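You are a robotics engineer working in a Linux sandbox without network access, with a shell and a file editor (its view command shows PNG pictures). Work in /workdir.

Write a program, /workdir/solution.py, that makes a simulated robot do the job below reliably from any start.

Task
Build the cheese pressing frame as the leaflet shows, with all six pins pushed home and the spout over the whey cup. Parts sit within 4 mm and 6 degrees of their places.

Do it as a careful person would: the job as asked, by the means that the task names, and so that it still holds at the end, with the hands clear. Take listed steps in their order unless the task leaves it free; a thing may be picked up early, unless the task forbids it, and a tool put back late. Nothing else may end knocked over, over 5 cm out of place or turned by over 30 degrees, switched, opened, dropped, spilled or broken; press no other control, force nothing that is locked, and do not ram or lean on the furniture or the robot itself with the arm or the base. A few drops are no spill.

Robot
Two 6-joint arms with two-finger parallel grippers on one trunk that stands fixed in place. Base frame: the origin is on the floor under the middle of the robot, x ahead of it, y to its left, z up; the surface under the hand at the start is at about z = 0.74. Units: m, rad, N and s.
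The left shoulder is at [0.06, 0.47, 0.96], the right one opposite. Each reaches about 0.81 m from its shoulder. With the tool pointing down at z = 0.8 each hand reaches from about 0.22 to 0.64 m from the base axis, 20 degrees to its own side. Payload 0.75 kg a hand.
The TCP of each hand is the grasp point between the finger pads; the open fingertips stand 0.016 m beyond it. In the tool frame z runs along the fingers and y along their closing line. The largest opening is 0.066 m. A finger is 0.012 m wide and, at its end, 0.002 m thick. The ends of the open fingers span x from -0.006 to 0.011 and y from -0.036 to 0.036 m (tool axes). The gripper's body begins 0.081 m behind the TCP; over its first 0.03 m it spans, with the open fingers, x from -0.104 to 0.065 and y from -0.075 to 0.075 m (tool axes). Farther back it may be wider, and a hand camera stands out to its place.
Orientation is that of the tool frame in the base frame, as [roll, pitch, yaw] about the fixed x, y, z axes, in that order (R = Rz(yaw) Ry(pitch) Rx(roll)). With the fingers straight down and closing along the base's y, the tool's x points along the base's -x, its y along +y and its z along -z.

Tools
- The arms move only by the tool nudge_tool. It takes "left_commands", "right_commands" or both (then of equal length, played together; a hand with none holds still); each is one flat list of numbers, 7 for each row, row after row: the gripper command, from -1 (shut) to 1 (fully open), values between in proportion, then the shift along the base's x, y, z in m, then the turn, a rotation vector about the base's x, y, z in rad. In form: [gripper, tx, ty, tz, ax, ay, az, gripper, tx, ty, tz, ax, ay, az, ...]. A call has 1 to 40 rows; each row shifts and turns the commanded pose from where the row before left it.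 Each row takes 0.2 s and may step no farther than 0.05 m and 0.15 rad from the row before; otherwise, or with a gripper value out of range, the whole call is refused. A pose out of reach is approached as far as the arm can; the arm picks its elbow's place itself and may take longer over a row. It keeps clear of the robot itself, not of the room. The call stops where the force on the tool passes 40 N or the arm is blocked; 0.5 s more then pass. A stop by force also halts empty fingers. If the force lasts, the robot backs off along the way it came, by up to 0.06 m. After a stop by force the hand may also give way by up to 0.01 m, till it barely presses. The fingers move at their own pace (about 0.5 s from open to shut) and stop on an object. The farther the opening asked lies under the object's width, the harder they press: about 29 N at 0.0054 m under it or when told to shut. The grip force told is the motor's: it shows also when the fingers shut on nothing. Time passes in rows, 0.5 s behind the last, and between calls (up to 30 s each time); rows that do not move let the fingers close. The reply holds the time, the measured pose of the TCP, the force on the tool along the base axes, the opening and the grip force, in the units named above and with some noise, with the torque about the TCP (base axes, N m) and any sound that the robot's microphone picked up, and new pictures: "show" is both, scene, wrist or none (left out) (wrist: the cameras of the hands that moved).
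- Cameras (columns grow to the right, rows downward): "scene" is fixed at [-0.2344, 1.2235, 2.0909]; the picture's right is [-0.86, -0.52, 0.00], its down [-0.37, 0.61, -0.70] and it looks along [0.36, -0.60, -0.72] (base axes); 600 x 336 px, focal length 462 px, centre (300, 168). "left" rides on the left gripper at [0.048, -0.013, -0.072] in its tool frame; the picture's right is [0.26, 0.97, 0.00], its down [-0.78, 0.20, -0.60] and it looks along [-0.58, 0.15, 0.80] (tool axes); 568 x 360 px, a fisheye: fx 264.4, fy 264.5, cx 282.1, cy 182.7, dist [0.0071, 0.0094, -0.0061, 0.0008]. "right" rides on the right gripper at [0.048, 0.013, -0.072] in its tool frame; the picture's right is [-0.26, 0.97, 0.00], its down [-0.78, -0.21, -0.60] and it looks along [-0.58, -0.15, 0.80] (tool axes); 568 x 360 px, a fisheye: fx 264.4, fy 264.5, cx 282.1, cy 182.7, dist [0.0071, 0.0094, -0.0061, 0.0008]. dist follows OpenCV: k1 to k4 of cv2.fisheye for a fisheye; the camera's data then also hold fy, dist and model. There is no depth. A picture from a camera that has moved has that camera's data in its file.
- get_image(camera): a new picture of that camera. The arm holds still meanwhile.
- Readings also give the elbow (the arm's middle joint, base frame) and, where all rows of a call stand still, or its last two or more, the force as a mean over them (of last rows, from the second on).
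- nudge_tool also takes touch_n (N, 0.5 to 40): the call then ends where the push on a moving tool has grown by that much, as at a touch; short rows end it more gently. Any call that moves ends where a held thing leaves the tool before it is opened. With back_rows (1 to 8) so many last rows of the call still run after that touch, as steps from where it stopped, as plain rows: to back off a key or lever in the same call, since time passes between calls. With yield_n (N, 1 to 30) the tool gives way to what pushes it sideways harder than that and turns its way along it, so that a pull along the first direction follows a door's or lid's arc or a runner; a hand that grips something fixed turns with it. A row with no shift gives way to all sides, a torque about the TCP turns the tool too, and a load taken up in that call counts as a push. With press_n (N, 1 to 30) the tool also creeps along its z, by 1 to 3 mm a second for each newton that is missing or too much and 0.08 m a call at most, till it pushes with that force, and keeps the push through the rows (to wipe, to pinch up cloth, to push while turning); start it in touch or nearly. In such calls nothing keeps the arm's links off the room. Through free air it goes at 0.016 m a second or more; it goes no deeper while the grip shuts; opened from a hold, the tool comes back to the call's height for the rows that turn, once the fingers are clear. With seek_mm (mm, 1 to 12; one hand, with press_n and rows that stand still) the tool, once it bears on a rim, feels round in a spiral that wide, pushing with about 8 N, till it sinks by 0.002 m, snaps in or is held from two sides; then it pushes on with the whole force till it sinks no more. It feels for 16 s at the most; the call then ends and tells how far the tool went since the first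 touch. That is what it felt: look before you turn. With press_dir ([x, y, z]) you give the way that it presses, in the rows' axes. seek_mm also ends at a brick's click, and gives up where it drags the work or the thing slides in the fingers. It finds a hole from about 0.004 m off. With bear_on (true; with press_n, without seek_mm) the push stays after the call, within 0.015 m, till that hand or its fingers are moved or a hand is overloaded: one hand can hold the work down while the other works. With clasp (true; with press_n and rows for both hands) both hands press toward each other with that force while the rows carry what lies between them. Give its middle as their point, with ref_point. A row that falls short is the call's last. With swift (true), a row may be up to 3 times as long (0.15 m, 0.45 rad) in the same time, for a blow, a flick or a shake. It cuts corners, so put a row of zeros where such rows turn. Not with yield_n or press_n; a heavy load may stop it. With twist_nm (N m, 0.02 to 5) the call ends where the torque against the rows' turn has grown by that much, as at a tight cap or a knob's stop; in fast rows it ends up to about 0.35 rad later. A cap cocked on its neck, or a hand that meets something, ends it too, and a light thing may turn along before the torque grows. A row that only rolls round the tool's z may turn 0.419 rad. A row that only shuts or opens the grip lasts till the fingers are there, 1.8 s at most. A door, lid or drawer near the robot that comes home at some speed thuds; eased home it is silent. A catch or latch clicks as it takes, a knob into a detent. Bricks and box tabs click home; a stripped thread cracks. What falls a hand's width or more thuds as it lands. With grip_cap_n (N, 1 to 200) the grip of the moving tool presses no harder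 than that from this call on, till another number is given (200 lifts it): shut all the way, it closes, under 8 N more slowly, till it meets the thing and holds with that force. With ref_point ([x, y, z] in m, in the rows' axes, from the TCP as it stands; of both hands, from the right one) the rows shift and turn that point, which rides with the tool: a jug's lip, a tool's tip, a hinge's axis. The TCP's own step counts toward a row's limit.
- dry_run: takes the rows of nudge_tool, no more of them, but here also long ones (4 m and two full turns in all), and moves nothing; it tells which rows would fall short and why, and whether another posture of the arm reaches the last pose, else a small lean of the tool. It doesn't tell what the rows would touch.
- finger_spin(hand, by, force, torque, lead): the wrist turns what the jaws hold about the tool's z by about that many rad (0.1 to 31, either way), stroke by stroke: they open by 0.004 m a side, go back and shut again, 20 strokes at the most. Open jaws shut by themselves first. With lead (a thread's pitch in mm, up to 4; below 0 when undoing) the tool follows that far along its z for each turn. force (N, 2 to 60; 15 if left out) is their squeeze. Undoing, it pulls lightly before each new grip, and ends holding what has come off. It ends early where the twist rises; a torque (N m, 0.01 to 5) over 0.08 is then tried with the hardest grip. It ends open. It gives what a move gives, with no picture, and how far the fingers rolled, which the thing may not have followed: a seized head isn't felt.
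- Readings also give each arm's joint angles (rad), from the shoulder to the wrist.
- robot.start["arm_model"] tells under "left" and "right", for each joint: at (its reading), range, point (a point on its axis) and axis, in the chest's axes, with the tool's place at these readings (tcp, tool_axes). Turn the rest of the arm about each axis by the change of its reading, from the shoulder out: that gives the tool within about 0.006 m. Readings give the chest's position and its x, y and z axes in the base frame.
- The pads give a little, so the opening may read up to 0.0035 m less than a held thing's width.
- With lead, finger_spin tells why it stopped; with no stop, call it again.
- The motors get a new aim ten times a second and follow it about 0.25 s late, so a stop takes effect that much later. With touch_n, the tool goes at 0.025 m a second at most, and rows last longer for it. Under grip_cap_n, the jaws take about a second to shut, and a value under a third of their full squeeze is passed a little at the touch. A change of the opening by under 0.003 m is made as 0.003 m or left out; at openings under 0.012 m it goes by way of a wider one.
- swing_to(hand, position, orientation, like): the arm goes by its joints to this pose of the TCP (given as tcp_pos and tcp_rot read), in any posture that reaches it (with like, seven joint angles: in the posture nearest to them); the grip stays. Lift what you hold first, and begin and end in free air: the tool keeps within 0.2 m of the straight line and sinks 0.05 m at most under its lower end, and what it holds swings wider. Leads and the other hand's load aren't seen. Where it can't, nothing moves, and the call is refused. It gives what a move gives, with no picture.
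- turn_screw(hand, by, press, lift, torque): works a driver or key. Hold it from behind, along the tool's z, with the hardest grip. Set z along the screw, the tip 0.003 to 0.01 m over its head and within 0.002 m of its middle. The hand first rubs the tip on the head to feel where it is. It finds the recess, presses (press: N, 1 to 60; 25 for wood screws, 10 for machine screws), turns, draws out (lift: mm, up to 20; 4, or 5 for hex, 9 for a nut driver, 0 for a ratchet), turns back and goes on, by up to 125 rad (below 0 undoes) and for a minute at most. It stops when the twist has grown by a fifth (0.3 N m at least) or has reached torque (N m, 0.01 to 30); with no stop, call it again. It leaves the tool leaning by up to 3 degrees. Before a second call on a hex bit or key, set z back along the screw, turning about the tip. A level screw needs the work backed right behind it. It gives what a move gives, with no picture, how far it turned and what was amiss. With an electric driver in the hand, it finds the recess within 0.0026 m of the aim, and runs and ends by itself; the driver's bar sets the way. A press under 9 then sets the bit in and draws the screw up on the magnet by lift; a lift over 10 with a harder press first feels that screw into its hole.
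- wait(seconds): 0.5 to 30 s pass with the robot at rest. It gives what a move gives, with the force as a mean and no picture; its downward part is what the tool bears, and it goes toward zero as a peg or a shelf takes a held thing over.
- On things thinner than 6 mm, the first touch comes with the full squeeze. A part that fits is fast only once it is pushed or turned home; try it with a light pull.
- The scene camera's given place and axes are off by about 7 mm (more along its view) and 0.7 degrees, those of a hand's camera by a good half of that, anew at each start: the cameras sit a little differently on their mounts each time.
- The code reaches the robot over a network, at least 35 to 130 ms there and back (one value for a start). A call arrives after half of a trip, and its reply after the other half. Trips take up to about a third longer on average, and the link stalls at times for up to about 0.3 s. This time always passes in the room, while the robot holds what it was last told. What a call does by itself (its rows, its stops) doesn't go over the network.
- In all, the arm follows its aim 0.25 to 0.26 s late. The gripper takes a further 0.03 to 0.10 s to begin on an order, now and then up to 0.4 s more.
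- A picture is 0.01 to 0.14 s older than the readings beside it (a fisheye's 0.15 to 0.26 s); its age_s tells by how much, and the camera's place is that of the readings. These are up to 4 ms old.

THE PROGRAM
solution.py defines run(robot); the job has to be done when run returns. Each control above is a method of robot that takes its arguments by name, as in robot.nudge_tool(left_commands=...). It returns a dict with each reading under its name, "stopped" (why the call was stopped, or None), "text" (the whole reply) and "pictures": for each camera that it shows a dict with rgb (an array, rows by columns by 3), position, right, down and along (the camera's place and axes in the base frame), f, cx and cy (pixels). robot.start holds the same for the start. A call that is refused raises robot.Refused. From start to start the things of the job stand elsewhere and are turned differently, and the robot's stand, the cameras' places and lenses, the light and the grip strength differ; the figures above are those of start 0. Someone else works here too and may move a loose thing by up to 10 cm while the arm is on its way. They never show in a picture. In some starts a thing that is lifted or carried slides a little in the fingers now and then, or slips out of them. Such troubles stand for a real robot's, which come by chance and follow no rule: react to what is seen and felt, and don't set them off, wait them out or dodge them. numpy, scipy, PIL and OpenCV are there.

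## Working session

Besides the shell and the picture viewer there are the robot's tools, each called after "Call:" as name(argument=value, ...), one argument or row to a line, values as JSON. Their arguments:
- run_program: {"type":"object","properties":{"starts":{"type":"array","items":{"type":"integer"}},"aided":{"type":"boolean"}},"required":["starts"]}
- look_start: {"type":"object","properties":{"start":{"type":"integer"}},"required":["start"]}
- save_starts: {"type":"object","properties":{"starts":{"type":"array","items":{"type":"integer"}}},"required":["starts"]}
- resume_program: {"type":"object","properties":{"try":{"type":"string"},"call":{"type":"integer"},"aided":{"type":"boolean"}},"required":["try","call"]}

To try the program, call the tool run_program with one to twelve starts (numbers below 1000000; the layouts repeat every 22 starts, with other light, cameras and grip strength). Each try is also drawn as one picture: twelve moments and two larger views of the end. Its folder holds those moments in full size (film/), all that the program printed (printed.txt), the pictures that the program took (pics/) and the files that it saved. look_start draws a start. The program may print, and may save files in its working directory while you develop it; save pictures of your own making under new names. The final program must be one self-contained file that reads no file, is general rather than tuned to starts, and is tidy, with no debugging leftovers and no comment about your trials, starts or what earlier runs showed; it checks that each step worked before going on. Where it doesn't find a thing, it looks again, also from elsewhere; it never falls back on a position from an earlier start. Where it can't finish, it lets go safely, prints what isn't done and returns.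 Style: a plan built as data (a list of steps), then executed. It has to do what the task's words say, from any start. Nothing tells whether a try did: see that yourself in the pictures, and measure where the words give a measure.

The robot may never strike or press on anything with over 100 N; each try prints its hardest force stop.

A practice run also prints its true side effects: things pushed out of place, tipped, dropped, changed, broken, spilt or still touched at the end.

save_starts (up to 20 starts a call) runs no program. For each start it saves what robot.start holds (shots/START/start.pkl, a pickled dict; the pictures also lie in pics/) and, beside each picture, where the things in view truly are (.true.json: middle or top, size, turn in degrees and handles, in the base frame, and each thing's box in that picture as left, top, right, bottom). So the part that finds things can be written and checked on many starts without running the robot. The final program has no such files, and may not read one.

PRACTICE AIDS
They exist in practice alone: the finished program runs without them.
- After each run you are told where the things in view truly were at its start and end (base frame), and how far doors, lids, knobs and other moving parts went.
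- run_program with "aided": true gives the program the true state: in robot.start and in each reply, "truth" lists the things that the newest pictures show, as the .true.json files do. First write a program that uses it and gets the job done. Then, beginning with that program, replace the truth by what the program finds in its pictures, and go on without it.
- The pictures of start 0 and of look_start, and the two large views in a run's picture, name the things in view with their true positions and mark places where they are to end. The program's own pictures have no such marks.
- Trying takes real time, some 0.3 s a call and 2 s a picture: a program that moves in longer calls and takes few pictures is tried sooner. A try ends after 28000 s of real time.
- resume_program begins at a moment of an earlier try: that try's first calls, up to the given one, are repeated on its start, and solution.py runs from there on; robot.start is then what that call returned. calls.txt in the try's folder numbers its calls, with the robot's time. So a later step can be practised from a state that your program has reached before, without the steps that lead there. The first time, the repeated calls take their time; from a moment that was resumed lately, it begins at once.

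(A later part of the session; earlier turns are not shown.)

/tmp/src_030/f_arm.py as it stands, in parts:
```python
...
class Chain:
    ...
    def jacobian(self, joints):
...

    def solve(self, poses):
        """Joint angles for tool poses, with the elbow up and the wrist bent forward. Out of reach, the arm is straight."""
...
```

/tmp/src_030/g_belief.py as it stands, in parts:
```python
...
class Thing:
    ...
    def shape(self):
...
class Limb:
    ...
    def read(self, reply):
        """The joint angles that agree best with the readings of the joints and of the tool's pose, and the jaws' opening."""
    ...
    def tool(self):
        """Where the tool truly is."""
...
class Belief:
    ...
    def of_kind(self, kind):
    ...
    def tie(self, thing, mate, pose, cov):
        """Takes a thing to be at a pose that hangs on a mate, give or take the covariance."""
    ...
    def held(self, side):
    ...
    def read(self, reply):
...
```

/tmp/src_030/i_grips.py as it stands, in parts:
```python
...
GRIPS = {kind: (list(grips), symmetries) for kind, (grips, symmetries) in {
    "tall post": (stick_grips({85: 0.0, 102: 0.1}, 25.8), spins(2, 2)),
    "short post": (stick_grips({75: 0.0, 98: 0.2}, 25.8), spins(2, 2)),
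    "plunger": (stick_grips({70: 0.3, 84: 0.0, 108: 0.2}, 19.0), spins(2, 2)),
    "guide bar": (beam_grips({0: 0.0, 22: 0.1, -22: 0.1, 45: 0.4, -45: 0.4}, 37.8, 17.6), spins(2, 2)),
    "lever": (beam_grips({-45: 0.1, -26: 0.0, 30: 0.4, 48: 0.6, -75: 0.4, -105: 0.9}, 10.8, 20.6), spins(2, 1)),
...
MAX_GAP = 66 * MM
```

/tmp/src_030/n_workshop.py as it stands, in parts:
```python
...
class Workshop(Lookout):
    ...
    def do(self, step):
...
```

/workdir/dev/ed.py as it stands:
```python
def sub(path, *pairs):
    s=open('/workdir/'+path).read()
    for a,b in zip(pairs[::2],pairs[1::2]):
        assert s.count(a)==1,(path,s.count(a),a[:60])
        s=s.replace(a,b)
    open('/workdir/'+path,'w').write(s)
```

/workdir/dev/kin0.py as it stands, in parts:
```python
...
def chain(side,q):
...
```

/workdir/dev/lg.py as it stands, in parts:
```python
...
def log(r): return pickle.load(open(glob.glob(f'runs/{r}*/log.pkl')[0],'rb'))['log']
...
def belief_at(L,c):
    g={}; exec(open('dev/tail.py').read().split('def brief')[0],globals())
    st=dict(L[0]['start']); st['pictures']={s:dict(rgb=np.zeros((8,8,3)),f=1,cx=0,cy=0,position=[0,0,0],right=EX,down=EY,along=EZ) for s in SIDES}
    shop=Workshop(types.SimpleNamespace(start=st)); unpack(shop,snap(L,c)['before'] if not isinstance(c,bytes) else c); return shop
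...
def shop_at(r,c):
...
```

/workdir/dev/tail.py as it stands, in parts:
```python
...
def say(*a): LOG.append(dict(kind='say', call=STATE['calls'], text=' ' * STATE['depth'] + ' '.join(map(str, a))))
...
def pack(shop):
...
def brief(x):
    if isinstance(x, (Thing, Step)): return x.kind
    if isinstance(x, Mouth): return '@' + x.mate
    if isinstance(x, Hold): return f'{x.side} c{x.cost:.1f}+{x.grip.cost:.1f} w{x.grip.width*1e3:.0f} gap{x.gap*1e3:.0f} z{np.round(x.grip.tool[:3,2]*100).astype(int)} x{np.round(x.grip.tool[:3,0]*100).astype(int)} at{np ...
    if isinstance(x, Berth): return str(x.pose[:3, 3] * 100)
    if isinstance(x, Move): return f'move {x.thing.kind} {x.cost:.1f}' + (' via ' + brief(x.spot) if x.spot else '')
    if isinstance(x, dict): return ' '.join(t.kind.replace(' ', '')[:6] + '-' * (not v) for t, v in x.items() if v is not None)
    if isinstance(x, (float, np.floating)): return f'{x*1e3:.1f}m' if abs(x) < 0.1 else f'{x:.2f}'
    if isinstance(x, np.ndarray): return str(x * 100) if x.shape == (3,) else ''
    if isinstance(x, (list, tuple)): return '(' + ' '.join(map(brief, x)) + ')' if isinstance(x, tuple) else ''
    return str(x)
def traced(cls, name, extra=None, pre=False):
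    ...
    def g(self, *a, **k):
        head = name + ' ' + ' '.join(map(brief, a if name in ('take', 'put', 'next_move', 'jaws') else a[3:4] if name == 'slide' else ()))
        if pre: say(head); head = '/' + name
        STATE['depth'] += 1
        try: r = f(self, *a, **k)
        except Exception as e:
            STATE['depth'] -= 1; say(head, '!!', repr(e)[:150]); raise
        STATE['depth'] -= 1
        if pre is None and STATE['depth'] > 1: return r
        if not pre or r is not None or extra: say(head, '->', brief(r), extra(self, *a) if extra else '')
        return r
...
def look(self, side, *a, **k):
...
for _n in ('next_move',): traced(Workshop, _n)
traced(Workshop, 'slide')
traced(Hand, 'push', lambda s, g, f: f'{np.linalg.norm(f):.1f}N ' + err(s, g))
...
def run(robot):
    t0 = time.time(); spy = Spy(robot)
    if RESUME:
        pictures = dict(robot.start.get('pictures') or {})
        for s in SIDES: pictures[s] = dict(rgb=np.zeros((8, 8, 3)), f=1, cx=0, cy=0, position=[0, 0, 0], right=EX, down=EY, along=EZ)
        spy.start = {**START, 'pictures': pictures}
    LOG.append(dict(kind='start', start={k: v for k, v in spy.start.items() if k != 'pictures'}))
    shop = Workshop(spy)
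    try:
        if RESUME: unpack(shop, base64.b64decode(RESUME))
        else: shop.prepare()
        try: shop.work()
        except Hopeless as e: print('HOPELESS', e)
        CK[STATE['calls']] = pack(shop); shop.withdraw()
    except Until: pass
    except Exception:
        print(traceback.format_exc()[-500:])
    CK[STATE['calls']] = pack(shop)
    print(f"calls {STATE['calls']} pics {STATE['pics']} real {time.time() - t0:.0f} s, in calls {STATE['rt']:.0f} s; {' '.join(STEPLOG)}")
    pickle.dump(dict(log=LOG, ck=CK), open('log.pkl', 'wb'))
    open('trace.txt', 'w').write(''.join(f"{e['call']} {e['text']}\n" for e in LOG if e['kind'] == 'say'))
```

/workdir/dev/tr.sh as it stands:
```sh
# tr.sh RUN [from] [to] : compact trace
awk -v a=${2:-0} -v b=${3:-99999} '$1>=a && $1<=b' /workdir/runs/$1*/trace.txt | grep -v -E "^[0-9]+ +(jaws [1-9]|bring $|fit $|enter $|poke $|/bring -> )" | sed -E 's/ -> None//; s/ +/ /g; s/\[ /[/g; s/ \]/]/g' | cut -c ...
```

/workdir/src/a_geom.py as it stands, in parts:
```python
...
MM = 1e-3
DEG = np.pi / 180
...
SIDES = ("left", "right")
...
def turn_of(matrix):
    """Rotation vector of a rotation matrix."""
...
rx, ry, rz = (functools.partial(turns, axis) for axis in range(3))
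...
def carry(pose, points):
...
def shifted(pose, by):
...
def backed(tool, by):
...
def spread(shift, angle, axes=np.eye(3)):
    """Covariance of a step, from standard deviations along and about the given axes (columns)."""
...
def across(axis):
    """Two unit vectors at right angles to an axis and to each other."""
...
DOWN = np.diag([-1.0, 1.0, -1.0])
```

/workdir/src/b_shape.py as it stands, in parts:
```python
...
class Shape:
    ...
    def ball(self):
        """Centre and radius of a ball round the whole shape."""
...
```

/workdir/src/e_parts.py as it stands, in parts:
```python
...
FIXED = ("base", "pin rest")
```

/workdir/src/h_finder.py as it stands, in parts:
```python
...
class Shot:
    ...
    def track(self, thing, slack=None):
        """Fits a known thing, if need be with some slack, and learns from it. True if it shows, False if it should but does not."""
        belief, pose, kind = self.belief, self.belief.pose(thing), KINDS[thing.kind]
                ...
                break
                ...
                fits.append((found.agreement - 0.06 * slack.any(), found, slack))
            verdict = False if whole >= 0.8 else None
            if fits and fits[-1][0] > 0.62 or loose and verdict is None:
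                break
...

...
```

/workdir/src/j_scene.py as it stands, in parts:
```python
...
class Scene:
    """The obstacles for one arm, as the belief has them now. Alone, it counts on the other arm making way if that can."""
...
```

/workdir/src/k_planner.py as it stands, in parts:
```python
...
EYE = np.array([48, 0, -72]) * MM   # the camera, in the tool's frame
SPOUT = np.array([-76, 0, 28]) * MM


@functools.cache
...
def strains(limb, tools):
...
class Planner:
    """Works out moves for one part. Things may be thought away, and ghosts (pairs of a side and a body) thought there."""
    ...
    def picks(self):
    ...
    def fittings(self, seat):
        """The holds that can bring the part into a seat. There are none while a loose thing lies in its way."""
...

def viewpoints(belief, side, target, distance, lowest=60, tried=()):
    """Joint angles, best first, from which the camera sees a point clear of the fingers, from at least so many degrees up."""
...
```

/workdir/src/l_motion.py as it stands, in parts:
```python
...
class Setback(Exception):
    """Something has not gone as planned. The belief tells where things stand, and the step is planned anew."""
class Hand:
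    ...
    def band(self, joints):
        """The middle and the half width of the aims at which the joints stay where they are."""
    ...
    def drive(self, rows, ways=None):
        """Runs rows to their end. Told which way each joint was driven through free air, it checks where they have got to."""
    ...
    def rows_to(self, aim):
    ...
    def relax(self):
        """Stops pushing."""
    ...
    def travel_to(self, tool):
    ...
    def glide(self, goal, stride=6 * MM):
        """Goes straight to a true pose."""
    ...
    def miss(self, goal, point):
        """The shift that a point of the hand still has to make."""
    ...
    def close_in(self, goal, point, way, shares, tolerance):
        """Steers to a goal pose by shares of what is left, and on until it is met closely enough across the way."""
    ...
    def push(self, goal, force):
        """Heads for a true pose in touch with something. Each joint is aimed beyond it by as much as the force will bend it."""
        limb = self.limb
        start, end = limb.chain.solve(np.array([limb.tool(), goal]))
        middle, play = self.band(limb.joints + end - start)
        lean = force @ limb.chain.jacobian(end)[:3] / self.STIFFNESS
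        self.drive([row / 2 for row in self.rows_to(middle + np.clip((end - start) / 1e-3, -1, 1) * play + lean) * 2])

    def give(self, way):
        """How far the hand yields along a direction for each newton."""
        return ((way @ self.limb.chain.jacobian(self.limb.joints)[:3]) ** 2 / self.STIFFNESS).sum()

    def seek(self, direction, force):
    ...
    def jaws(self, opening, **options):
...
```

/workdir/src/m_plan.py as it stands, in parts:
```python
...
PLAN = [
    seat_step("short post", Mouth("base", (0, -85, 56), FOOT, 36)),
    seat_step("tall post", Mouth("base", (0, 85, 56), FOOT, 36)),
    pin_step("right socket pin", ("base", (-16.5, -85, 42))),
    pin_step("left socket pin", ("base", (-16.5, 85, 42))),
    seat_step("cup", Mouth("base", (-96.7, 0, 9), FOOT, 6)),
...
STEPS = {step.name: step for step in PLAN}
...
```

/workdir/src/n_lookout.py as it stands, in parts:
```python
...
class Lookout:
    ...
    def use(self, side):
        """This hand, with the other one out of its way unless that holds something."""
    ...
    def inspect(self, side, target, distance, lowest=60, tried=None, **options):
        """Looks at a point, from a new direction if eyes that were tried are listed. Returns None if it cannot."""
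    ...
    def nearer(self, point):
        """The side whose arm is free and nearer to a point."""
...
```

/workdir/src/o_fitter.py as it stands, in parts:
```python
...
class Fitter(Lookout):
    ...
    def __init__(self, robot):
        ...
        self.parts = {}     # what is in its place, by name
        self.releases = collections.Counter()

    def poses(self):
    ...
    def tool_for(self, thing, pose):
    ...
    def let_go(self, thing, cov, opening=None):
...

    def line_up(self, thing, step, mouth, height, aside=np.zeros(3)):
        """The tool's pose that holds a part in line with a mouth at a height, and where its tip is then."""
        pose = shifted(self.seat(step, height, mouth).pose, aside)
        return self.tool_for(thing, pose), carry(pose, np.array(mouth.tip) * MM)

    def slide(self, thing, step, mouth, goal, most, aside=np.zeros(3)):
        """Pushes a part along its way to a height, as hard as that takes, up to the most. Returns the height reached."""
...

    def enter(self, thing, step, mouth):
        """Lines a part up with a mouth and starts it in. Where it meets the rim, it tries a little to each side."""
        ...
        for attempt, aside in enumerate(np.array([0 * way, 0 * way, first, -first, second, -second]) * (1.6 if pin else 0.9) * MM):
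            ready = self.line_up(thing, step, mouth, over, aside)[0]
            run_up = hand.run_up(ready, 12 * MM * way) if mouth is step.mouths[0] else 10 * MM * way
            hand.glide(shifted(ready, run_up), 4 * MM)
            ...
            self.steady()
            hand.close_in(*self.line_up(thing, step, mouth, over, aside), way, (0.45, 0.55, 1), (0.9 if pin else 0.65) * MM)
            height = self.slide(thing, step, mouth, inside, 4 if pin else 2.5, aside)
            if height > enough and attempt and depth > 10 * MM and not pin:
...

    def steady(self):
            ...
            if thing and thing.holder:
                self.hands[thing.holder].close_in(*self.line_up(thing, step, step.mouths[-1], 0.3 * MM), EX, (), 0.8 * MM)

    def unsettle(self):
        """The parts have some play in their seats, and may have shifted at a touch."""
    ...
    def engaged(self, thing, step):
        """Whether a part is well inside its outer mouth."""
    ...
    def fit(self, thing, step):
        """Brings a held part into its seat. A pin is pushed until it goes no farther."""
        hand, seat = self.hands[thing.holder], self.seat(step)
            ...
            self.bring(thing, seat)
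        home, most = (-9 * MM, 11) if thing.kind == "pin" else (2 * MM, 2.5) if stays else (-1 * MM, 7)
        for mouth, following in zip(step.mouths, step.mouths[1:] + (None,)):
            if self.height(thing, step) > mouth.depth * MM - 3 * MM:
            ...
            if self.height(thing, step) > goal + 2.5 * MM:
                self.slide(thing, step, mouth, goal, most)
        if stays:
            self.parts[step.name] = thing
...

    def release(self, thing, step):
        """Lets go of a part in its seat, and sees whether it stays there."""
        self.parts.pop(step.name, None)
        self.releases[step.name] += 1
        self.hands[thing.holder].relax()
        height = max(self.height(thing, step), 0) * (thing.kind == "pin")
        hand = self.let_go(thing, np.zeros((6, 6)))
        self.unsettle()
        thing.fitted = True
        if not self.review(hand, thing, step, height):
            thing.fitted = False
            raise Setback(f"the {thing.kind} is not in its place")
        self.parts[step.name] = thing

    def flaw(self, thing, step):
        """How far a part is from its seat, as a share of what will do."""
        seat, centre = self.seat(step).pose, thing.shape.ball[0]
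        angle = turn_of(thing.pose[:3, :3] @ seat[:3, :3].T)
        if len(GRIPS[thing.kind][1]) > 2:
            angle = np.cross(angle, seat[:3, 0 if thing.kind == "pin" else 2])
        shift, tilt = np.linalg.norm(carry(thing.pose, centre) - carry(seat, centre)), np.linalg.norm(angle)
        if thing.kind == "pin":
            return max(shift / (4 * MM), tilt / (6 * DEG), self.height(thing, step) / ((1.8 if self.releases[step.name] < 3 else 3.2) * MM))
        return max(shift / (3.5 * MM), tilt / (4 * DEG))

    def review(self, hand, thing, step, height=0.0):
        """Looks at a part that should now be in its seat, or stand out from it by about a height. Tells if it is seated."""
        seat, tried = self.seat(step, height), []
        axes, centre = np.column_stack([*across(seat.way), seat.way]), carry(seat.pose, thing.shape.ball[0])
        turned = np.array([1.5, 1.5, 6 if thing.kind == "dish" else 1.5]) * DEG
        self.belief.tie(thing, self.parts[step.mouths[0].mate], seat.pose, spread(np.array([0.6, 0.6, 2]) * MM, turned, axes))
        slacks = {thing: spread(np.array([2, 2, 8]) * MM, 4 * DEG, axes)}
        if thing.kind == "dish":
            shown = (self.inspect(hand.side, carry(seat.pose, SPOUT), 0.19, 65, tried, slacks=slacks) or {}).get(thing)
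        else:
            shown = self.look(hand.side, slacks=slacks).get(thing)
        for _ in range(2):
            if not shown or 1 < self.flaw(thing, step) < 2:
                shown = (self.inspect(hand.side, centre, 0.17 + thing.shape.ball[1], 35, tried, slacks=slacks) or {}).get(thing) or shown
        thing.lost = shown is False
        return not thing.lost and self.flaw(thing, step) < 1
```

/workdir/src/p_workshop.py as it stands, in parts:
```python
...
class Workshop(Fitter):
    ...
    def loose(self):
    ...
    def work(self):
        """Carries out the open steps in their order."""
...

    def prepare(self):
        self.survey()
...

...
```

View /workdir/v/a.png

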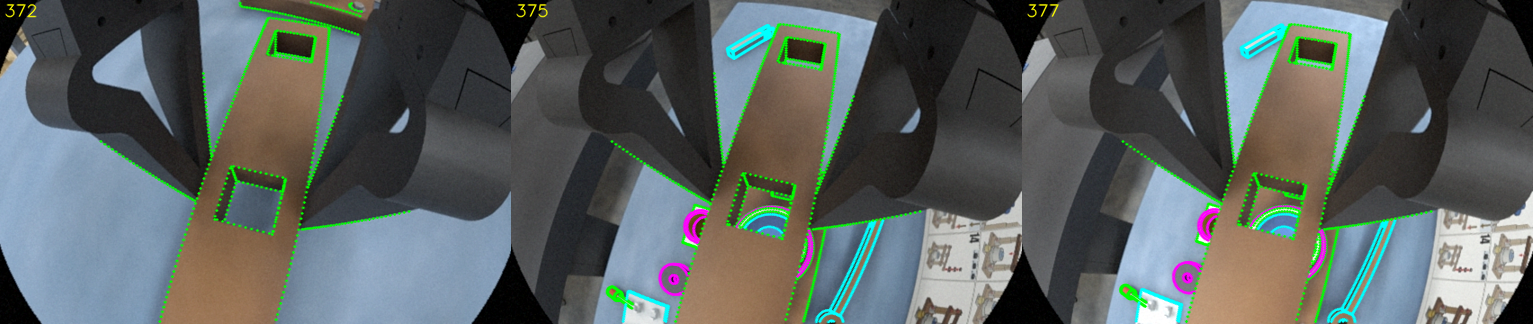

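```bash
cd /workdir; python - <<'E'
import sys,re; sys.path.insert(0,'dev')
from ed import sub
s=open('src/o_fitter.py').read()
a=s.index('    def slide(self'); b=s.index('    def enter(self')
s=s[:a]+s[b:]
a=s.index('    def release(self')
s=s[:a]+'''    def release(self, thing, step):
        """Lets go of a part in its seat."""
        self.parts.pop(step.name, None)
        self.hands[thing.holder].relax()
        height = max(self.height(thing, step), 0) * (thing.kind == "pin")
        hand = self.let_go(thing, np.zeros((6, 6)))
        self.unsettle()
        self.finish(hand, thing, step, height, thing.kind == "dish")

    def finish(self, hand, thing, step, height, anew, limits=(1.2, 2.2)):
        """Makes sure that a part is in its seat. A pin is pushed with the fingertips while it stands out by more than a limit."""
        thing.fitted = True
        shown = self.review(hand, thing, step, height, anew)
        for limit in limits:
            if thing.kind == "pin" and not thing.lost and self.engaged(thing, step) and (not shown or self.height(thing, step) > limit * MM):
                shown = self.review(self.poke(thing, step), thing, step, 1 * MM)
        if thing.lost or self.flaw(thing, step) > 1:
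            thing.fitted = False
            raise Setback(f"the {thing.kind} is not in its place")
        self.parts[step.name] = thing

    def poke(self, thing, step):
        """Pushes a pin home by its knob, with the fingers shut."""
        seat, out = self.seat(step), max(self.height(thing, step), 0)
        end = carry(seat.pose, KNOB_END)
        side, home = prod(self.belief, thing, end, seat, out + 14 * MM)
        if side is None:
            raise Setback("no fingertip can get at the pin")
        hand = self.use(side)

        def line(height):
            return shifted(home, height * seat.way), end + height * seat.way

        hand.jaws(0.0)
        hand.travel_to(line(out + 14 * MM)[0])
        self.look(side)
        hand.close_in(*line(out + 4 * MM), seat.way, (0.6, 1), 1.5 * MM)
        hand.slide(line, seat.way, -9 * MM, 7, True)
        hand.relax()
        hand.glide(line(10 * MM)[0])
        hand.glide(backed(hand.limb.tool(), 40 * MM))
        hand.jaws(0.5 * MAX_GAP)
        self.unsettle()
        return hand

    def flaw(self, thing, step):
        """How far a part is from its seat, as a share of what will do."""
        seat, centre = self.seat(step).pose, thing.shape.ball[0]
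        angle = turn_of(thing.pose[:3, :3] @ seat[:3, :3].T)
        if len(GRIPS[thing.kind][1]) > 2:
            angle = np.cross(angle, seat[:3, 0 if thing.kind == "pin" else 2])
        shift = np.linalg.norm(carry(thing.pose, centre) - carry(seat, centre))
        return max(shift / (3.5 * MM), np.linalg.norm(angle) / ((6 if thing.kind == "pin" else 4) * DEG))

    def review(self, hand, thing, step, height, anew=False):
        """Looks at a part that should stand out from its seat by about a height: from where the hand is, or from a new viewpoint."""
        seat, tried, dish = self.seat(step, height), [], thing.kind == "dish"
        axes, target = np.column_stack([*across(seat.way), seat.way]), carry(seat.pose, SPOUT if dish else thing.shape.ball[0])
        doubt = spread(np.array([0.6, 0.6, 2]) * MM, np.array([1.5, 1.5, 6 if dish else 1.5]) * DEG, axes)
        self.belief.tie(thing, self.parts[step.mouths[0].mate], seat.pose, doubt)
        slacks = {thing: spread(np.array([2, 2, 8]) * MM, 4 * DEG, axes)}
        shown = None if anew else self.look(hand.side, slacks=slacks).get(thing)
        for _ in range(2 + anew):
            if not shown or thing.kind != "pin" and 1 < self.flaw(thing, step) < 2:
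                seen = self.inspect(hand.side, target, 0.15 + thing.shape.ball[1], 65 if dish else 35, tried, slacks=slacks)
                shown = (seen or {}).get(thing) or shown
        thing.lost = shown is False
        return shown
'''
open('src/o_fitter.py','w').write(s)
sub('src/o_fitter.py','''        self.releases = collections.Counter()
''','',
'''    def line_up(self, thing, step, mouth, height, aside=np.zeros(3)):
        """The tool's pose that holds a part in line with a mouth at a height, and where its tip is then."""
        pose = shifted(self.seat(step, height, mouth).pose, aside)
        return self.tool_for(thing, pose), carry(pose, np.array(mouth.tip) * MM)
''','''    def line(self, thing, step, mouth, aside=np.zeros(3)):
        """For any height, the tool's pose that holds a part in line with a mouth, and where the part's tip is then."""
        def at(height):
            pose = shifted(self.seat(step, height, mouth).pose, aside)
            return self.tool_for(thing, pose), carry(pose, np.array(mouth.tip) * MM)

        return at
''',
'''            ready = self.line_up(thing, step, mouth, over, aside)[0]
''','''            line = self.line(thing, step, mouth, aside)
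            ready = line(over)[0]
''',
'''hand.close_in(*self.line_up(thing, step, mouth, over, aside), way,''','''hand.close_in(*line(over), way,''',
'''self.slide(thing, step, mouth, inside, 4 if pin else 2.5, aside)''','''hand.slide(line, way, inside, 4 if pin else 2.5, pin)''',
'''*self.line_up(thing, step, step.mouths[-1], 0.3 * MM)''','''*self.line(thing, step, step.mouths[-1])(0.3 * MM)''',
'''"""Brings a held part into its seat. A pin is pushed until it goes no farther."""''','''"""Brings a held part into its seat, mouth by mouth."""''',
'''        home, most = (-9 * MM, 11) if thing.kind == "pin" else (2 * MM, 2.5) if stays else (-1 * MM, 7)
''','''        home, most = (2 * MM, 2.5) if stays else (0.5 * MM if thing.kind == "pin" else -1 * MM, 7)
''',
'''                self.slide(thing, step, mouth, goal, most)
''','''                hand.slide(self.line(thing, step, mouth), seat.way, goal, most, thing.kind == "pin", 1.2 * MM)
''')
sub('src/l_motion.py','''        start, end = limb.chain.solve(np.array([limb.tool(), goal]))
        middle, play = self.band(limb.joints + end - start)
        lean = force @ limb.chain.jacobian(end)[:3] / self.STIFFNESS
        self.drive([row / 2 for row in self.rows_to(middle + np.clip((end - start) / 1e-3, -1, 1) * play + lean) * 2])

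    def give(self, way):
        """How far the hand yields along a direction for each newton."""
        return ((way @ self.limb.chain.jacobian(self.limb.joints)[:3]) ** 2 / self.STIFFNESS).sum()
''','''        start, end, beyond = limb.chain.solve(np.array([limb.tool(), goal, shifted(goal, force * MM)]))
        middle, play = self.band(limb.joints + end - start)
        lean = force @ limb.chain.jacobian(end)[:3] / self.STIFFNESS
        self.drive([row / 2 for row in self.rows_to(middle + np.clip((beyond - start) / 1e-3, -1, 1) * play + lean) * 2])

    def slide(self, line, way, goal, most, level, wiggle=0.0):
        """Pushes down a line to a height, as hard as that takes, up to the most. Returns the height reached.

        The line gives the tool's pose and its leading point for a height. The arm is softer on a level line, so the stages
        are shorter there. Where it sticks on the way, the hand tries a wiggle to each side.
        """
        give = ((way @ self.limb.chain.jacobian(self.limb.joints)[:3]) ** 2 / self.STIFFNESS).sum()
        asides = [sign * wiggle * axis for axis in across(way) for sign in (1, -1)]
        height, force, easy, aside, untried = -self.miss(*line(0)) @ way, 0.4, True, np.zeros(3), 4
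        for _ in range(36):
            stage = height - np.clip((height + 1 * MM) * easy, 1.5 * MM, (8 if level else 16) * MM)
            stage = goal if stage < goal + 2 * MM * easy else stage
            if stage < 0:
                force = max(force, 3 if level else 1.5)
            self.push(shifted(line(stage)[0], aside), -force * way)
            before, height = height, -self.miss(*line(0)) @ way
            stuck = height > before - 0.7 * MM
            easy, untried = not stuck and height < stage + 2.5 * MM, untried if stuck else 4
            if stage == goal and height < goal + 2.5 * MM:
                break
            if stuck and wiggle and untried and force > 0.4 * most and height > 4.5 * MM:
                asides, aside, untried = asides[1:] + asides[:1], asides[0], untried - 1
            elif stuck and force >= most:
                break
            else:
                force = np.clip(1.6 * force + 1 if stuck else force + (height - stage) / give, 0.4, most)
        return height
''')
sub('src/k_planner.py','''SPOUT = np.array([-76, 0, 28]) * MM
''','''SPOUT = np.array([-76, 0, 28]) * MM
KNOB_END = np.array([-21.5, 0, -1]) * MM
''',
'''def viewpoints(''','''def prod(belief, pin, end, seat, run):
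    """The arm and tool pose with which the shut fingertips best meet the end of a pin, coming some way along its axis."""
    tilt, swing, flip = (grid.ravel() * DEG for grid in np.meshgrid([15, 22, 30, 38, 46, 55], [-30, -15, 0, 15, 30], [0, 180]))
    tools = np.tile(np.eye(4), (len(tilt), 1, 1))
    tools[:, :3, :3] = rz(swing) @ ry(-tilt) @ DOWN @ rz(flip)
    corners = np.column_stack([np.where(flip, 8.1, -1.6), 0 * flip, 0 * flip + 16]) * MM
    tools[:, :3, 3] = end - np.einsum("nij,nj->ni", tools[:, :3, :3], corners)
    poses = np.array([[tool, shifted(tool, run * seat.way), backed(shifted(tool, 10 * MM * seat.way), 40 * MM)] for tool in tools])
    best = (np.inf, None, None)
    for side in SIDES:
        if not belief.held(side):
            strain, joints = strains(belief.limbs[side], poses)
            room = np.minimum(*Scene(belief, side, (pin,), True).room(joints.reshape(-1, 6), 0.0)).reshape(strain.shape).min(1)
            cost = (strain.max(1) + np.where(room > 0, 1.2 * np.clip(1 - room / (8 * MM), 0, 1) ** 2, np.inf) + np.abs(tilt - 30 * DEG)
                    + np.abs(swing) + 0.3 * np.linalg.norm(joints[:, 0] - belief.limbs[side].joints, axis=1))
            if cost.min() < best[0]:
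                best = cost.min(), side, tools[cost.argmin()]
    return best[1:]


def viewpoints(''')
sub('src/h_finder.py','''            verdict = False if whole >= 0.8 else None
''','''            verdict = False if whole >= 0.8 or loose and found.extent > 60 and found.agreement < 0.22 else None
''')
sub('src/p_workshop.py','''    def prepare(self):''','''    def recheck(self):
        """Looks at each pin once more, since the later work may have shaken it out a little."""
        for step in PLAN:
            if step.kind == "pin":
                thing = self.parts[step.name]
                try:
                    self.finish(self.hands[self.nearer(thing.pose[:3, 3])], thing, step, 1 * MM, True, (2.5, 3))
                except Setback as setback:
                    print(f"{step.name}, at the last check: {setback}")

    def prepare(self):''','''        shop.work()
''','''        shop.work()
        shop.recheck()
''')
sub('dev/tail.py',"if isinstance(x, Move): return f","if isinstance(x, Move): return 'NO MOVE' if x.pick is None else f",
"a[3:4] if name == 'slide'","a[2:3] if name == 'slide'","traced(Workshop, 'slide')","traced(Hand, 'slide'); traced(Workshop, 'poke', pre=True)",
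"        try: shop.work()\n","        try: shop.work(); CK[STATE['calls']] = pack(shop); say('==== RECHECK'); STEPLOG.append(f\"recheck@{STATE['calls']}\"); shop.recheck()\n")
E
python dev/build.py resume=038:524 until="plunger"; python - <<'E'
import sys; sys.path.insert(0,'/workdir/dev')
from lg import *
for r,c in (('038',560),('034',845)):
  s=shop_at(r,c)
  for st in PLAN:
    if st.kind=='pin':
        seat=s.seat(st); th=s.parts.get(st.name) or min(s.belief.of_kind('pin'),key=lambda t:np.linalg.norm(t.pose[:3,3]-seat.pose[:3,3]))
        t0=time.time(); side,tool=prod(s.belief,th,carry(seat.pose,KNOB_END),seat,0.018); print(r,st.name,side,None if side is None else (tool[:3,2]*10,tool[:3,0]*10),round(time.time()-t0,2))
E
```

```text
038 right socket pin left (array([ 6.2,  0. , -7.9]), array([-7.9,  0. , -6.2])) 0.96
038 left socket pin left (array([ 7.2,  0. , -6.9]), array([-6.9,  0. , -7.2])) 0.21
038 right bar pin left (array([ 5. ,  0. , -8.7]), array([-8.7,  0. , -5. ])) 0.08
038 left bar pin left (array([ 5. ,  0. , -8.7]), array([-8.7,  0. , -5. ])) 0.07
038 pivot pin left (array([ 5. ,  0. , -8.7]), array([-8.7,  0. , -5. ])) 0.05
038 plunger pin left (array([ 5. ,  0. , -8.7]), array([-8.7,  0. , -5. ])) 0.06
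034 right socket pin left (array([ 6.2,  0. , -7.9]), array([-7.9,  0. , -6.2])) 0.35
034 left socket pin left (array([ 7.2,  0. , -6.9]), array([-6.9,  0. , -7.2])) 0.29
034 right bar pin right (array([ 5. ,  0. , -8.7]), array([8.7, 0. , 5. ])) 0.13
034 left bar pin left (array([ 5. ,  0. , -8.7]), array([8.7, 0. , 5. ])) 0.12
034 pivot pin left (array([ 5. ,  0. , -8.7]), array([-8.7,  0. , -5. ])) 0.09
034 plunger pin right (array([ 6.2,  0. , -7.9]), array([7.9, 0. , 6.2])) 0.1
```

```bash
cd /workdir; cat > dev/tim.py <<'E'
from lg import *
L=log(sys.argv[1]); import collections
T=collections.defaultdict(lambda:[0,0,0.0]); pend=[]; X=[];Y=[]
for e in L:
    if e['kind'] in('nudge_tool','get_image'):
        n=0 if e['kind']=='get_image' else len(next(v for k,v in e['kw'].items() if k.endswith('commands')))//7
        k='pic' if not n else 'jaws' if not np.any(np.reshape(next(v for k,v in e['kw'].items() if k.endswith('commands')),(-1,7))[:,1:]) else 'short' if n<=4 else 'mid' if n<=15 else 'long'
        T[k][0]+=1; T[k][1]+=n; T[k][2]+=e['rt']
        if n: X.append([1,n]); Y.append(e['rt'])
for k,v in T.items(): print(k,v[0],v[1],round(v[2]))
print(np.linalg.lstsq(np.array(X,float),np.array(Y),rcond=None)[0].tolist())
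E
python dev/tim.py 037; python dev/tim.py 038; cat dev/plan1.py; cat dev/par.sh
```

```text
long 44 1330 437
mid 104 880 304
pic 107 0 99
jaws 77 229 135
short 184 539 348
[0.8336760760847435, 0.29648574369267083]
long 67 1934 505
mid 164 1412 402
pic 192 0 156
short 335 993 572
jaws 154 462 234
[0.925597739440017, 0.21795521298611714]
# offline plan-level flow with teleporting skills
from plan0 import *
class Fake(Workshop):
    def __init__(s,b): s.belief=b; s.parts={'base':b.of_kind('base')[0]}; s.hands={}; s.out=[]
    def find(s,*a): pass
    def recover(s): s.out.append('!!')
    def next_move(s,step):
        m=super().next_move(step); s.m=m; return m
    def take(s,t,pick,lift=True):
        t.pose=inverse(pick.grip.tool); t.holder=pick.side; t.grip=pick.grip; s.out.append(f"{t.kind[:2]}{pick.side[0].upper()}{'>' if s.m.spot else ''}{s.m.cost:.1f}")
    def put(s,t,spot): t.pose=spot.pose; t.holder=None; s.belief.lay_pins()
    def fit(s,t,step):
        seat=s.seat(step)
        if step.until and leaves_room(t.holder,t.grip):
            l=s.belief.limbs[t.holder]; l.joints=l.chain.solve(seat.pose@t.grip.tool)[0]-l.offsets; l.gap=0.01; s.parts[step.name]=t; s.out.append(f'(y{t.grip.tool[1,3]*1e3:.0f},z{t.grip.tool[1,2]:.1f},x{t.grip.tool[1,0]:.1f})')
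        elif step.until: t.holder=None; t.pose=seat.pose@frame([0,0,0.0017],rx(0.17)); s.out.append('tip')
        else: s.release(t,step)
    def release(s,t,step): t.holder=None; t.pose=s.seat(step).pose; t.fitted=True; s.parts[step.name]=t
if __name__=='__main__':
  for n in map(int,sys.argv[1:]):
    b=full(n); s=Fake(b); s.TRIES=5; t0=time.time()
    try:
        with contextlib.redirect_stdout(None): s.work()
    except Hopeless as e: s.out.append(str(e))
    print(n,' '.join(s.out),round(time.time()-t0),flush=True)
export OMP_NUM_THREADS=1 OPENBLAS_NUM_THREADS=1
(python $@ 22 23 24 25 26 27 28 29 30 31 > /tmp/o1 2>&1 &  python $@ 32 33 34 35 36 37 38 39 40 41 > /tmp/o2 2>&1; wait); cat /tmp/o1 /tmp/o2
```

```bash
cd /workdir; python - <<'E'
import sys; sys.path.insert(0,'dev')
from ed import sub
sub('src/o_fitter.py','''200))
        hand.jaws(0.0)
''','''200))
''')
E
echo "Workshop.TRIES = 8" >> dev/tail.py; python dev/build.py; cp -r src /tmp/src_038; (OMP_NUM_THREADS=1 OPENBLAS_NUM_THREADS=1 nohup python dev/plan1.py 24 40 41 22 23 25 26 27 28 29 30 31 32 34 35 36 37 38 39 > /tmp/plan1.txt 2>&1 &)
```

```text
(no output)
```

Call:
run_program(
  starts=[48],
)

```text
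start 48: the program ran to its end; ended at 443 s after 206 calls; force stops 0; side effects: none; picture: runs/039_start48/film.png
truly, at the start (base frame, m): tall post middle [0.621, 0.377, 0.753], turned 78.0 degrees; short post middle [0.495, 0.316, 0.753], turned 69.0 degrees; spouted dish middle [0.578, -0.209, 0.754], turned 6.0 degrees; baby cheese mould middle [0.594, -0.483, 0.77], turned 137.0 degrees; blue follower middle [0.457, -0.166, 0.755], turned -84.0 degrees; guide bar middle [0.415, 0.354, 0.749], turned -90.0 degrees; forked plunger middle [0.305, 0.364, 0.75], turned -121.0 degrees; press lever middle [0.601, 0.063, 0.751], turned 127.0 degrees; weight peg middle [0.678, -0.355, 0.78], turned 128.0 degrees; knobbed pin middle [0.368, 0.09, 0.748], turned 147.0 degrees; knobbed pin middle [0.312, 0.061, 0.748], turned -19.0 degrees; knobbed pin middle [0.491, -0.331, 0.748], turned -107.0 degrees; knobbed pin middle [0.377, -0.038, 0.748], turned -71.0 degrees; knobbed pin middle [0.29, -0.156, 0.748], turned -173.0 degrees; knobbed pin middle [0.407, -0.498, 0.748], turned -65.0 degrees; large iron weight middle [0.467, -0.26, 0.748], turned -98.0 degrees
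truly, at the end (base frame, m): tall post middle [0.48, 0.085, 0.857], turned 90.0 degrees; short post middle [0.48, -0.085, 0.837], turned 90.0 degrees; spouted dish middle [0.578, -0.209, 0.754], turned 6.0 degrees; baby cheese mould middle [0.594, -0.483, 0.77], turned 137.0 degrees; blue follower middle [0.457, -0.166, 0.755], turned -84.0 degrees; guide bar middle [0.415, 0.354, 0.749], turned -90.0 degrees; forked plunger middle [0.305, 0.364, 0.75], turned -121.0 degrees; press lever middle [0.601, 0.063, 0.751], turned 127.0 degrees; weight peg middle [0.678, -0.355, 0.78], turned 128.0 degrees; knobbed pin middle [0.368, 0.09, 0.748], turned 147.0 degrees; knobbed pin middle [0.472, 0.086, 0.782], turned -90.0 degrees; knobbed pin middle [0.491, -0.331, 0.748], turned -107.0 degrees; knobbed pin middle [0.377, -0.038, 0.748], turned -71.0 degrees; knobbed pin middle [0.472, -0.084, 0.782], turned -92.0 degrees; knobbed pin middle [0.407, -0.498, 0.748], turned -65.0 degrees; large iron weight middle [0.467, -0.26, 0.748], turned -98.0 degrees
cup: there is no way to bring the cup
cup: there is no way to bring the cup
cup: there is no way to bring the cup
cup: there is no way to bring the cup
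cup: there is no way to bring the cup
cup: there is no way to bring the cup
cup: there is no way to bring the cup
cup: there is no way to bring the cup
HOPELESS the cup could not be fitted
calls 206 pics 48 real 579 s, in calls 476 s; shortpost@41 tallpost@71 rightsock@102 leftsocke@148 cup@204 cup@204 cup@204 cup@204 cup@204 cup@204 cup@204 cup@204
```

```bash
cat /tmp/plan1.txt
```

```text
24 shL0.9 taL0.0 piR1.1 piR>2.1 piL0.4 cuL0.4 diR>5.7 diR>5.6 diR>5.7 peL>5.7 diL>3.9 the dish could not be fitted 104
40 shL0.2 taL1.2 piR0.4 piL0.8 piL>2.7 cuL0.4 diR>5.5 diR>3.4 diL1.0 moR>1.8 moL0.0 foL0.5 guL0.0 piL0.1 piL2.1 plL0.4 piR>5.8 piR>3.4 leL>3.1 leR1.2 (y-84,z0.7,x0.7) piL1.2 piR0.3 peL0.1 laR0.2 miR0.9 smR0.9 413
```

```bash
cd /workdir; bash dev/tr.sh 039 122 206 | grep -v "steer\|glide\|travel" | cut -c1-130 | head -60; cat > /tmp/c.py <<'E'
import sys; sys.path.insert(0,'/workdir/dev')
from lg import *
s=shop_at('039',204); b=s.belief
np.set_printoptions(precision=3,suppress=True,linewidth=200)
print([(x.kind,x.pose[:3,3]) for x in s.loose()], [(t.kind,t.pose[:3,3]) for t in b.things if t.kind in FIXED])
t=b.of_kind('cup')[0]; p=Planner(b,t); f=s.fittings(p,STEPS['cup']); print({k:len(v) for k,v in p.picks.items()},{k:len(v) for k,v in f.items()})
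E
OMP_NUM_THREADS=1 python /tmp/c.py
```

```text
125 push 0.4N err[2.6 -0.5 -0.1 0.1 -0.1 -0.1]
126 push 0.4N err[2.2 -1. 0.6 0.1 -0.1 -0.]
126 slide 25.0m -> 22.8m 
127 push 0.4N err[2. -0.6 -0.3 0.2 -0.1 -0.]
128 push 0.4N err[2.5 -0.1 -0.1 0.1 -0.1 0.1]
129 push 0.4N err[-0.8 0.3 0.3 -0.4 0.4 -0.6]
129 slide 0.5m -> 1.5m 
133 look r 10 dtool [0.1 1. 0.2]
133 review -> True off[-1.4 0.6 -0.] rot[-0. -0.9 -0.8] h1.4
134 jaws 0.0m 0.0
137 look r 10 -mould dtool [-0.7 0.8 -0.1]
140 push 3.0N err[-2. 0.9 -1.5 0.1 0.2 0.2]
141 push 3.6N err[-1.8 1.2 -1.5 0.1 0.2 0.2]
142 push 6.7N err[-1.4 1.5 -1.7 0.3 0. -0.1]
143 push 7.0N err[-1.4 1.5 -1.7 0.2 0. 0.2]
143 slide -9.0m -> 0.7m 
147 /poke -> <<run_path>.Hand object at 0x7f6b9e7711d0> 
148 look r 11 dtool [-0.6 0. -0.]
148 review -> True off[-1.7 0.5 0.3] rot[-0. -1. -0.6] h1.7
148 ==== STEP left socket pin call 148
148 next_move pin -> move pin 0.4 
148 take pin left c0.0+0.1 w16 gap36 z[37 0 -93] x[-93 0 -37] at[-14 0 12] True
154 look l 5 -pin rest -guide bar dtool [0.4 0.4 1.]
157 look l 4 -pin rest dtool [-0.5 -0.1 0.1]
161 jaws 0.0m 14.6
163 look l 4 held:True dtool [0.3 0.6 -0.1] dheld [0.5 -0.2 -1.7 0.1 0.3 0.1]
166 look l 6 held:True dtool [0.2 1.3 -1.2] dheld [0.4 0.3 -0.6 -0.4 0.3 -0.9]
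168 look l 4 -guide bar held:True dtool [-0.5 0.7 -0.3] dheld [0.1 -0. -0.2 -0.1 -0.1 -0.1]
172 push 0.4N err[-6.9 -3.4 -1.9 -0.2 0.3 0.1]
173 push 2.3N err[-1.7 -1.7 -1.9 -0.2 0.1 -0.6]
174 push 4.0N err[-1.4 -2. -1.9 -0.4 -0.1 -0.2]
174 slide 25.0m -> 42.2m 
177 look l 6 held:True dtool [-0.2 0.7 -0.2] dheld [0. -0. -0.1 -0. -0.1 -0.]
182 push 0.4N err[1.9 0.4 0.9 -0.1 -0.1 -0.2]
183 push 0.4N err[1.6 0.4 0.6 -0.1 -0.1 -0.2]
183 slide 25.0m -> 23.3m 
184 push 0.4N err[0.9 0.3 0.7 -0.1 -0.1 -0.1]
185 push 0.4N err[1.7 0.1 0.6 -0.2 -0.1 -0.1]
186 push 0.4N err[-1.7 -0.3 0.9 -0. 0. 0.1]
186 slide 0.5m -> 2.2m 
190 look l 4 -guide bar dtool [0.2 0.4 0.4]
190 review -> True off[-2.2 0.2 0.5] rot[-0. -0.3 -0.4] h2.2
191 jaws 0.0m 0.0
194 look l 5 dtool [-0.2 0.7 -0.1]
197 push 3.0N err[-2.6 -1.6 -0.5 -0.3 0.3 -0.2]
198 push 3.8N err[-1.4 -1.7 -0.5 -0.3 0.3 -0.2]
199 push 7.0N err[-1. -1.2 -0.6 -0.3 0.1 0.2]
199 slide -9.0m -> 1.2m 
203 /poke -> <<run_path>.Hand object at 0x7f6b9e6a23c0> 
204 look l 11 dtool [0.2 0.5 0.5]
204 review -> True off[-2. 0.5 0.3] rot[-0. -0.6 -0.5] h2.0
204 ==== STEP cup call 204
204 next_move cup -> NO MOVE 
204 ==== STEP cup call 204
204 next_move cup -> NO MOVE 
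204 ==== STEP cup call 204
204 next_move cup -> NO MOVE 
204 ==== STEP cup call 204
204 next_move cup -> NO MOVE 
204 ==== STEP cup call 204
[('pin', array([ 0.372, -0.043,  0.748])), ('pin', array([0.378, 0.095, 0.748])), ('cup', array([0.747, 0.225, 0.74 ])), ('guide bar', array([0.423, 0.351, 0.74 ])), ('plunger', array([0.281, 0.311, 0.75 ])), ('dish', array([ 0.58 , -0.196,  0.74 ])), ('large weight', array([ 0.47 , -0.264,  0.74 ])), ('follower', array([ 0.461, -0.17 ,  0.74 ])), ('pin', array([ 0.484, -0.332,  0.748])), ('small weight', array([ 0.49 , -0.412,  0.74 ])), ('mould', array([ 0.595, -0.488,  0.74 ])), ('middling weight', array([ 0.679, -0.211,  0.74 ])), ('pin', array([ 0.4  , -0.506,  0.748])), ('peg', array([ 0.681, -0.361,  0.74 ])), ('lever', array([0.625, 0.032, 0.74 ]))] [('base', array([ 0.485, -0.003,  0.74 ])), ('pin rest', array([0.499, 0.679, 0.74 ]))]
{'left': 0, 'right': 0} {'left': 13, 'right': 13}
```

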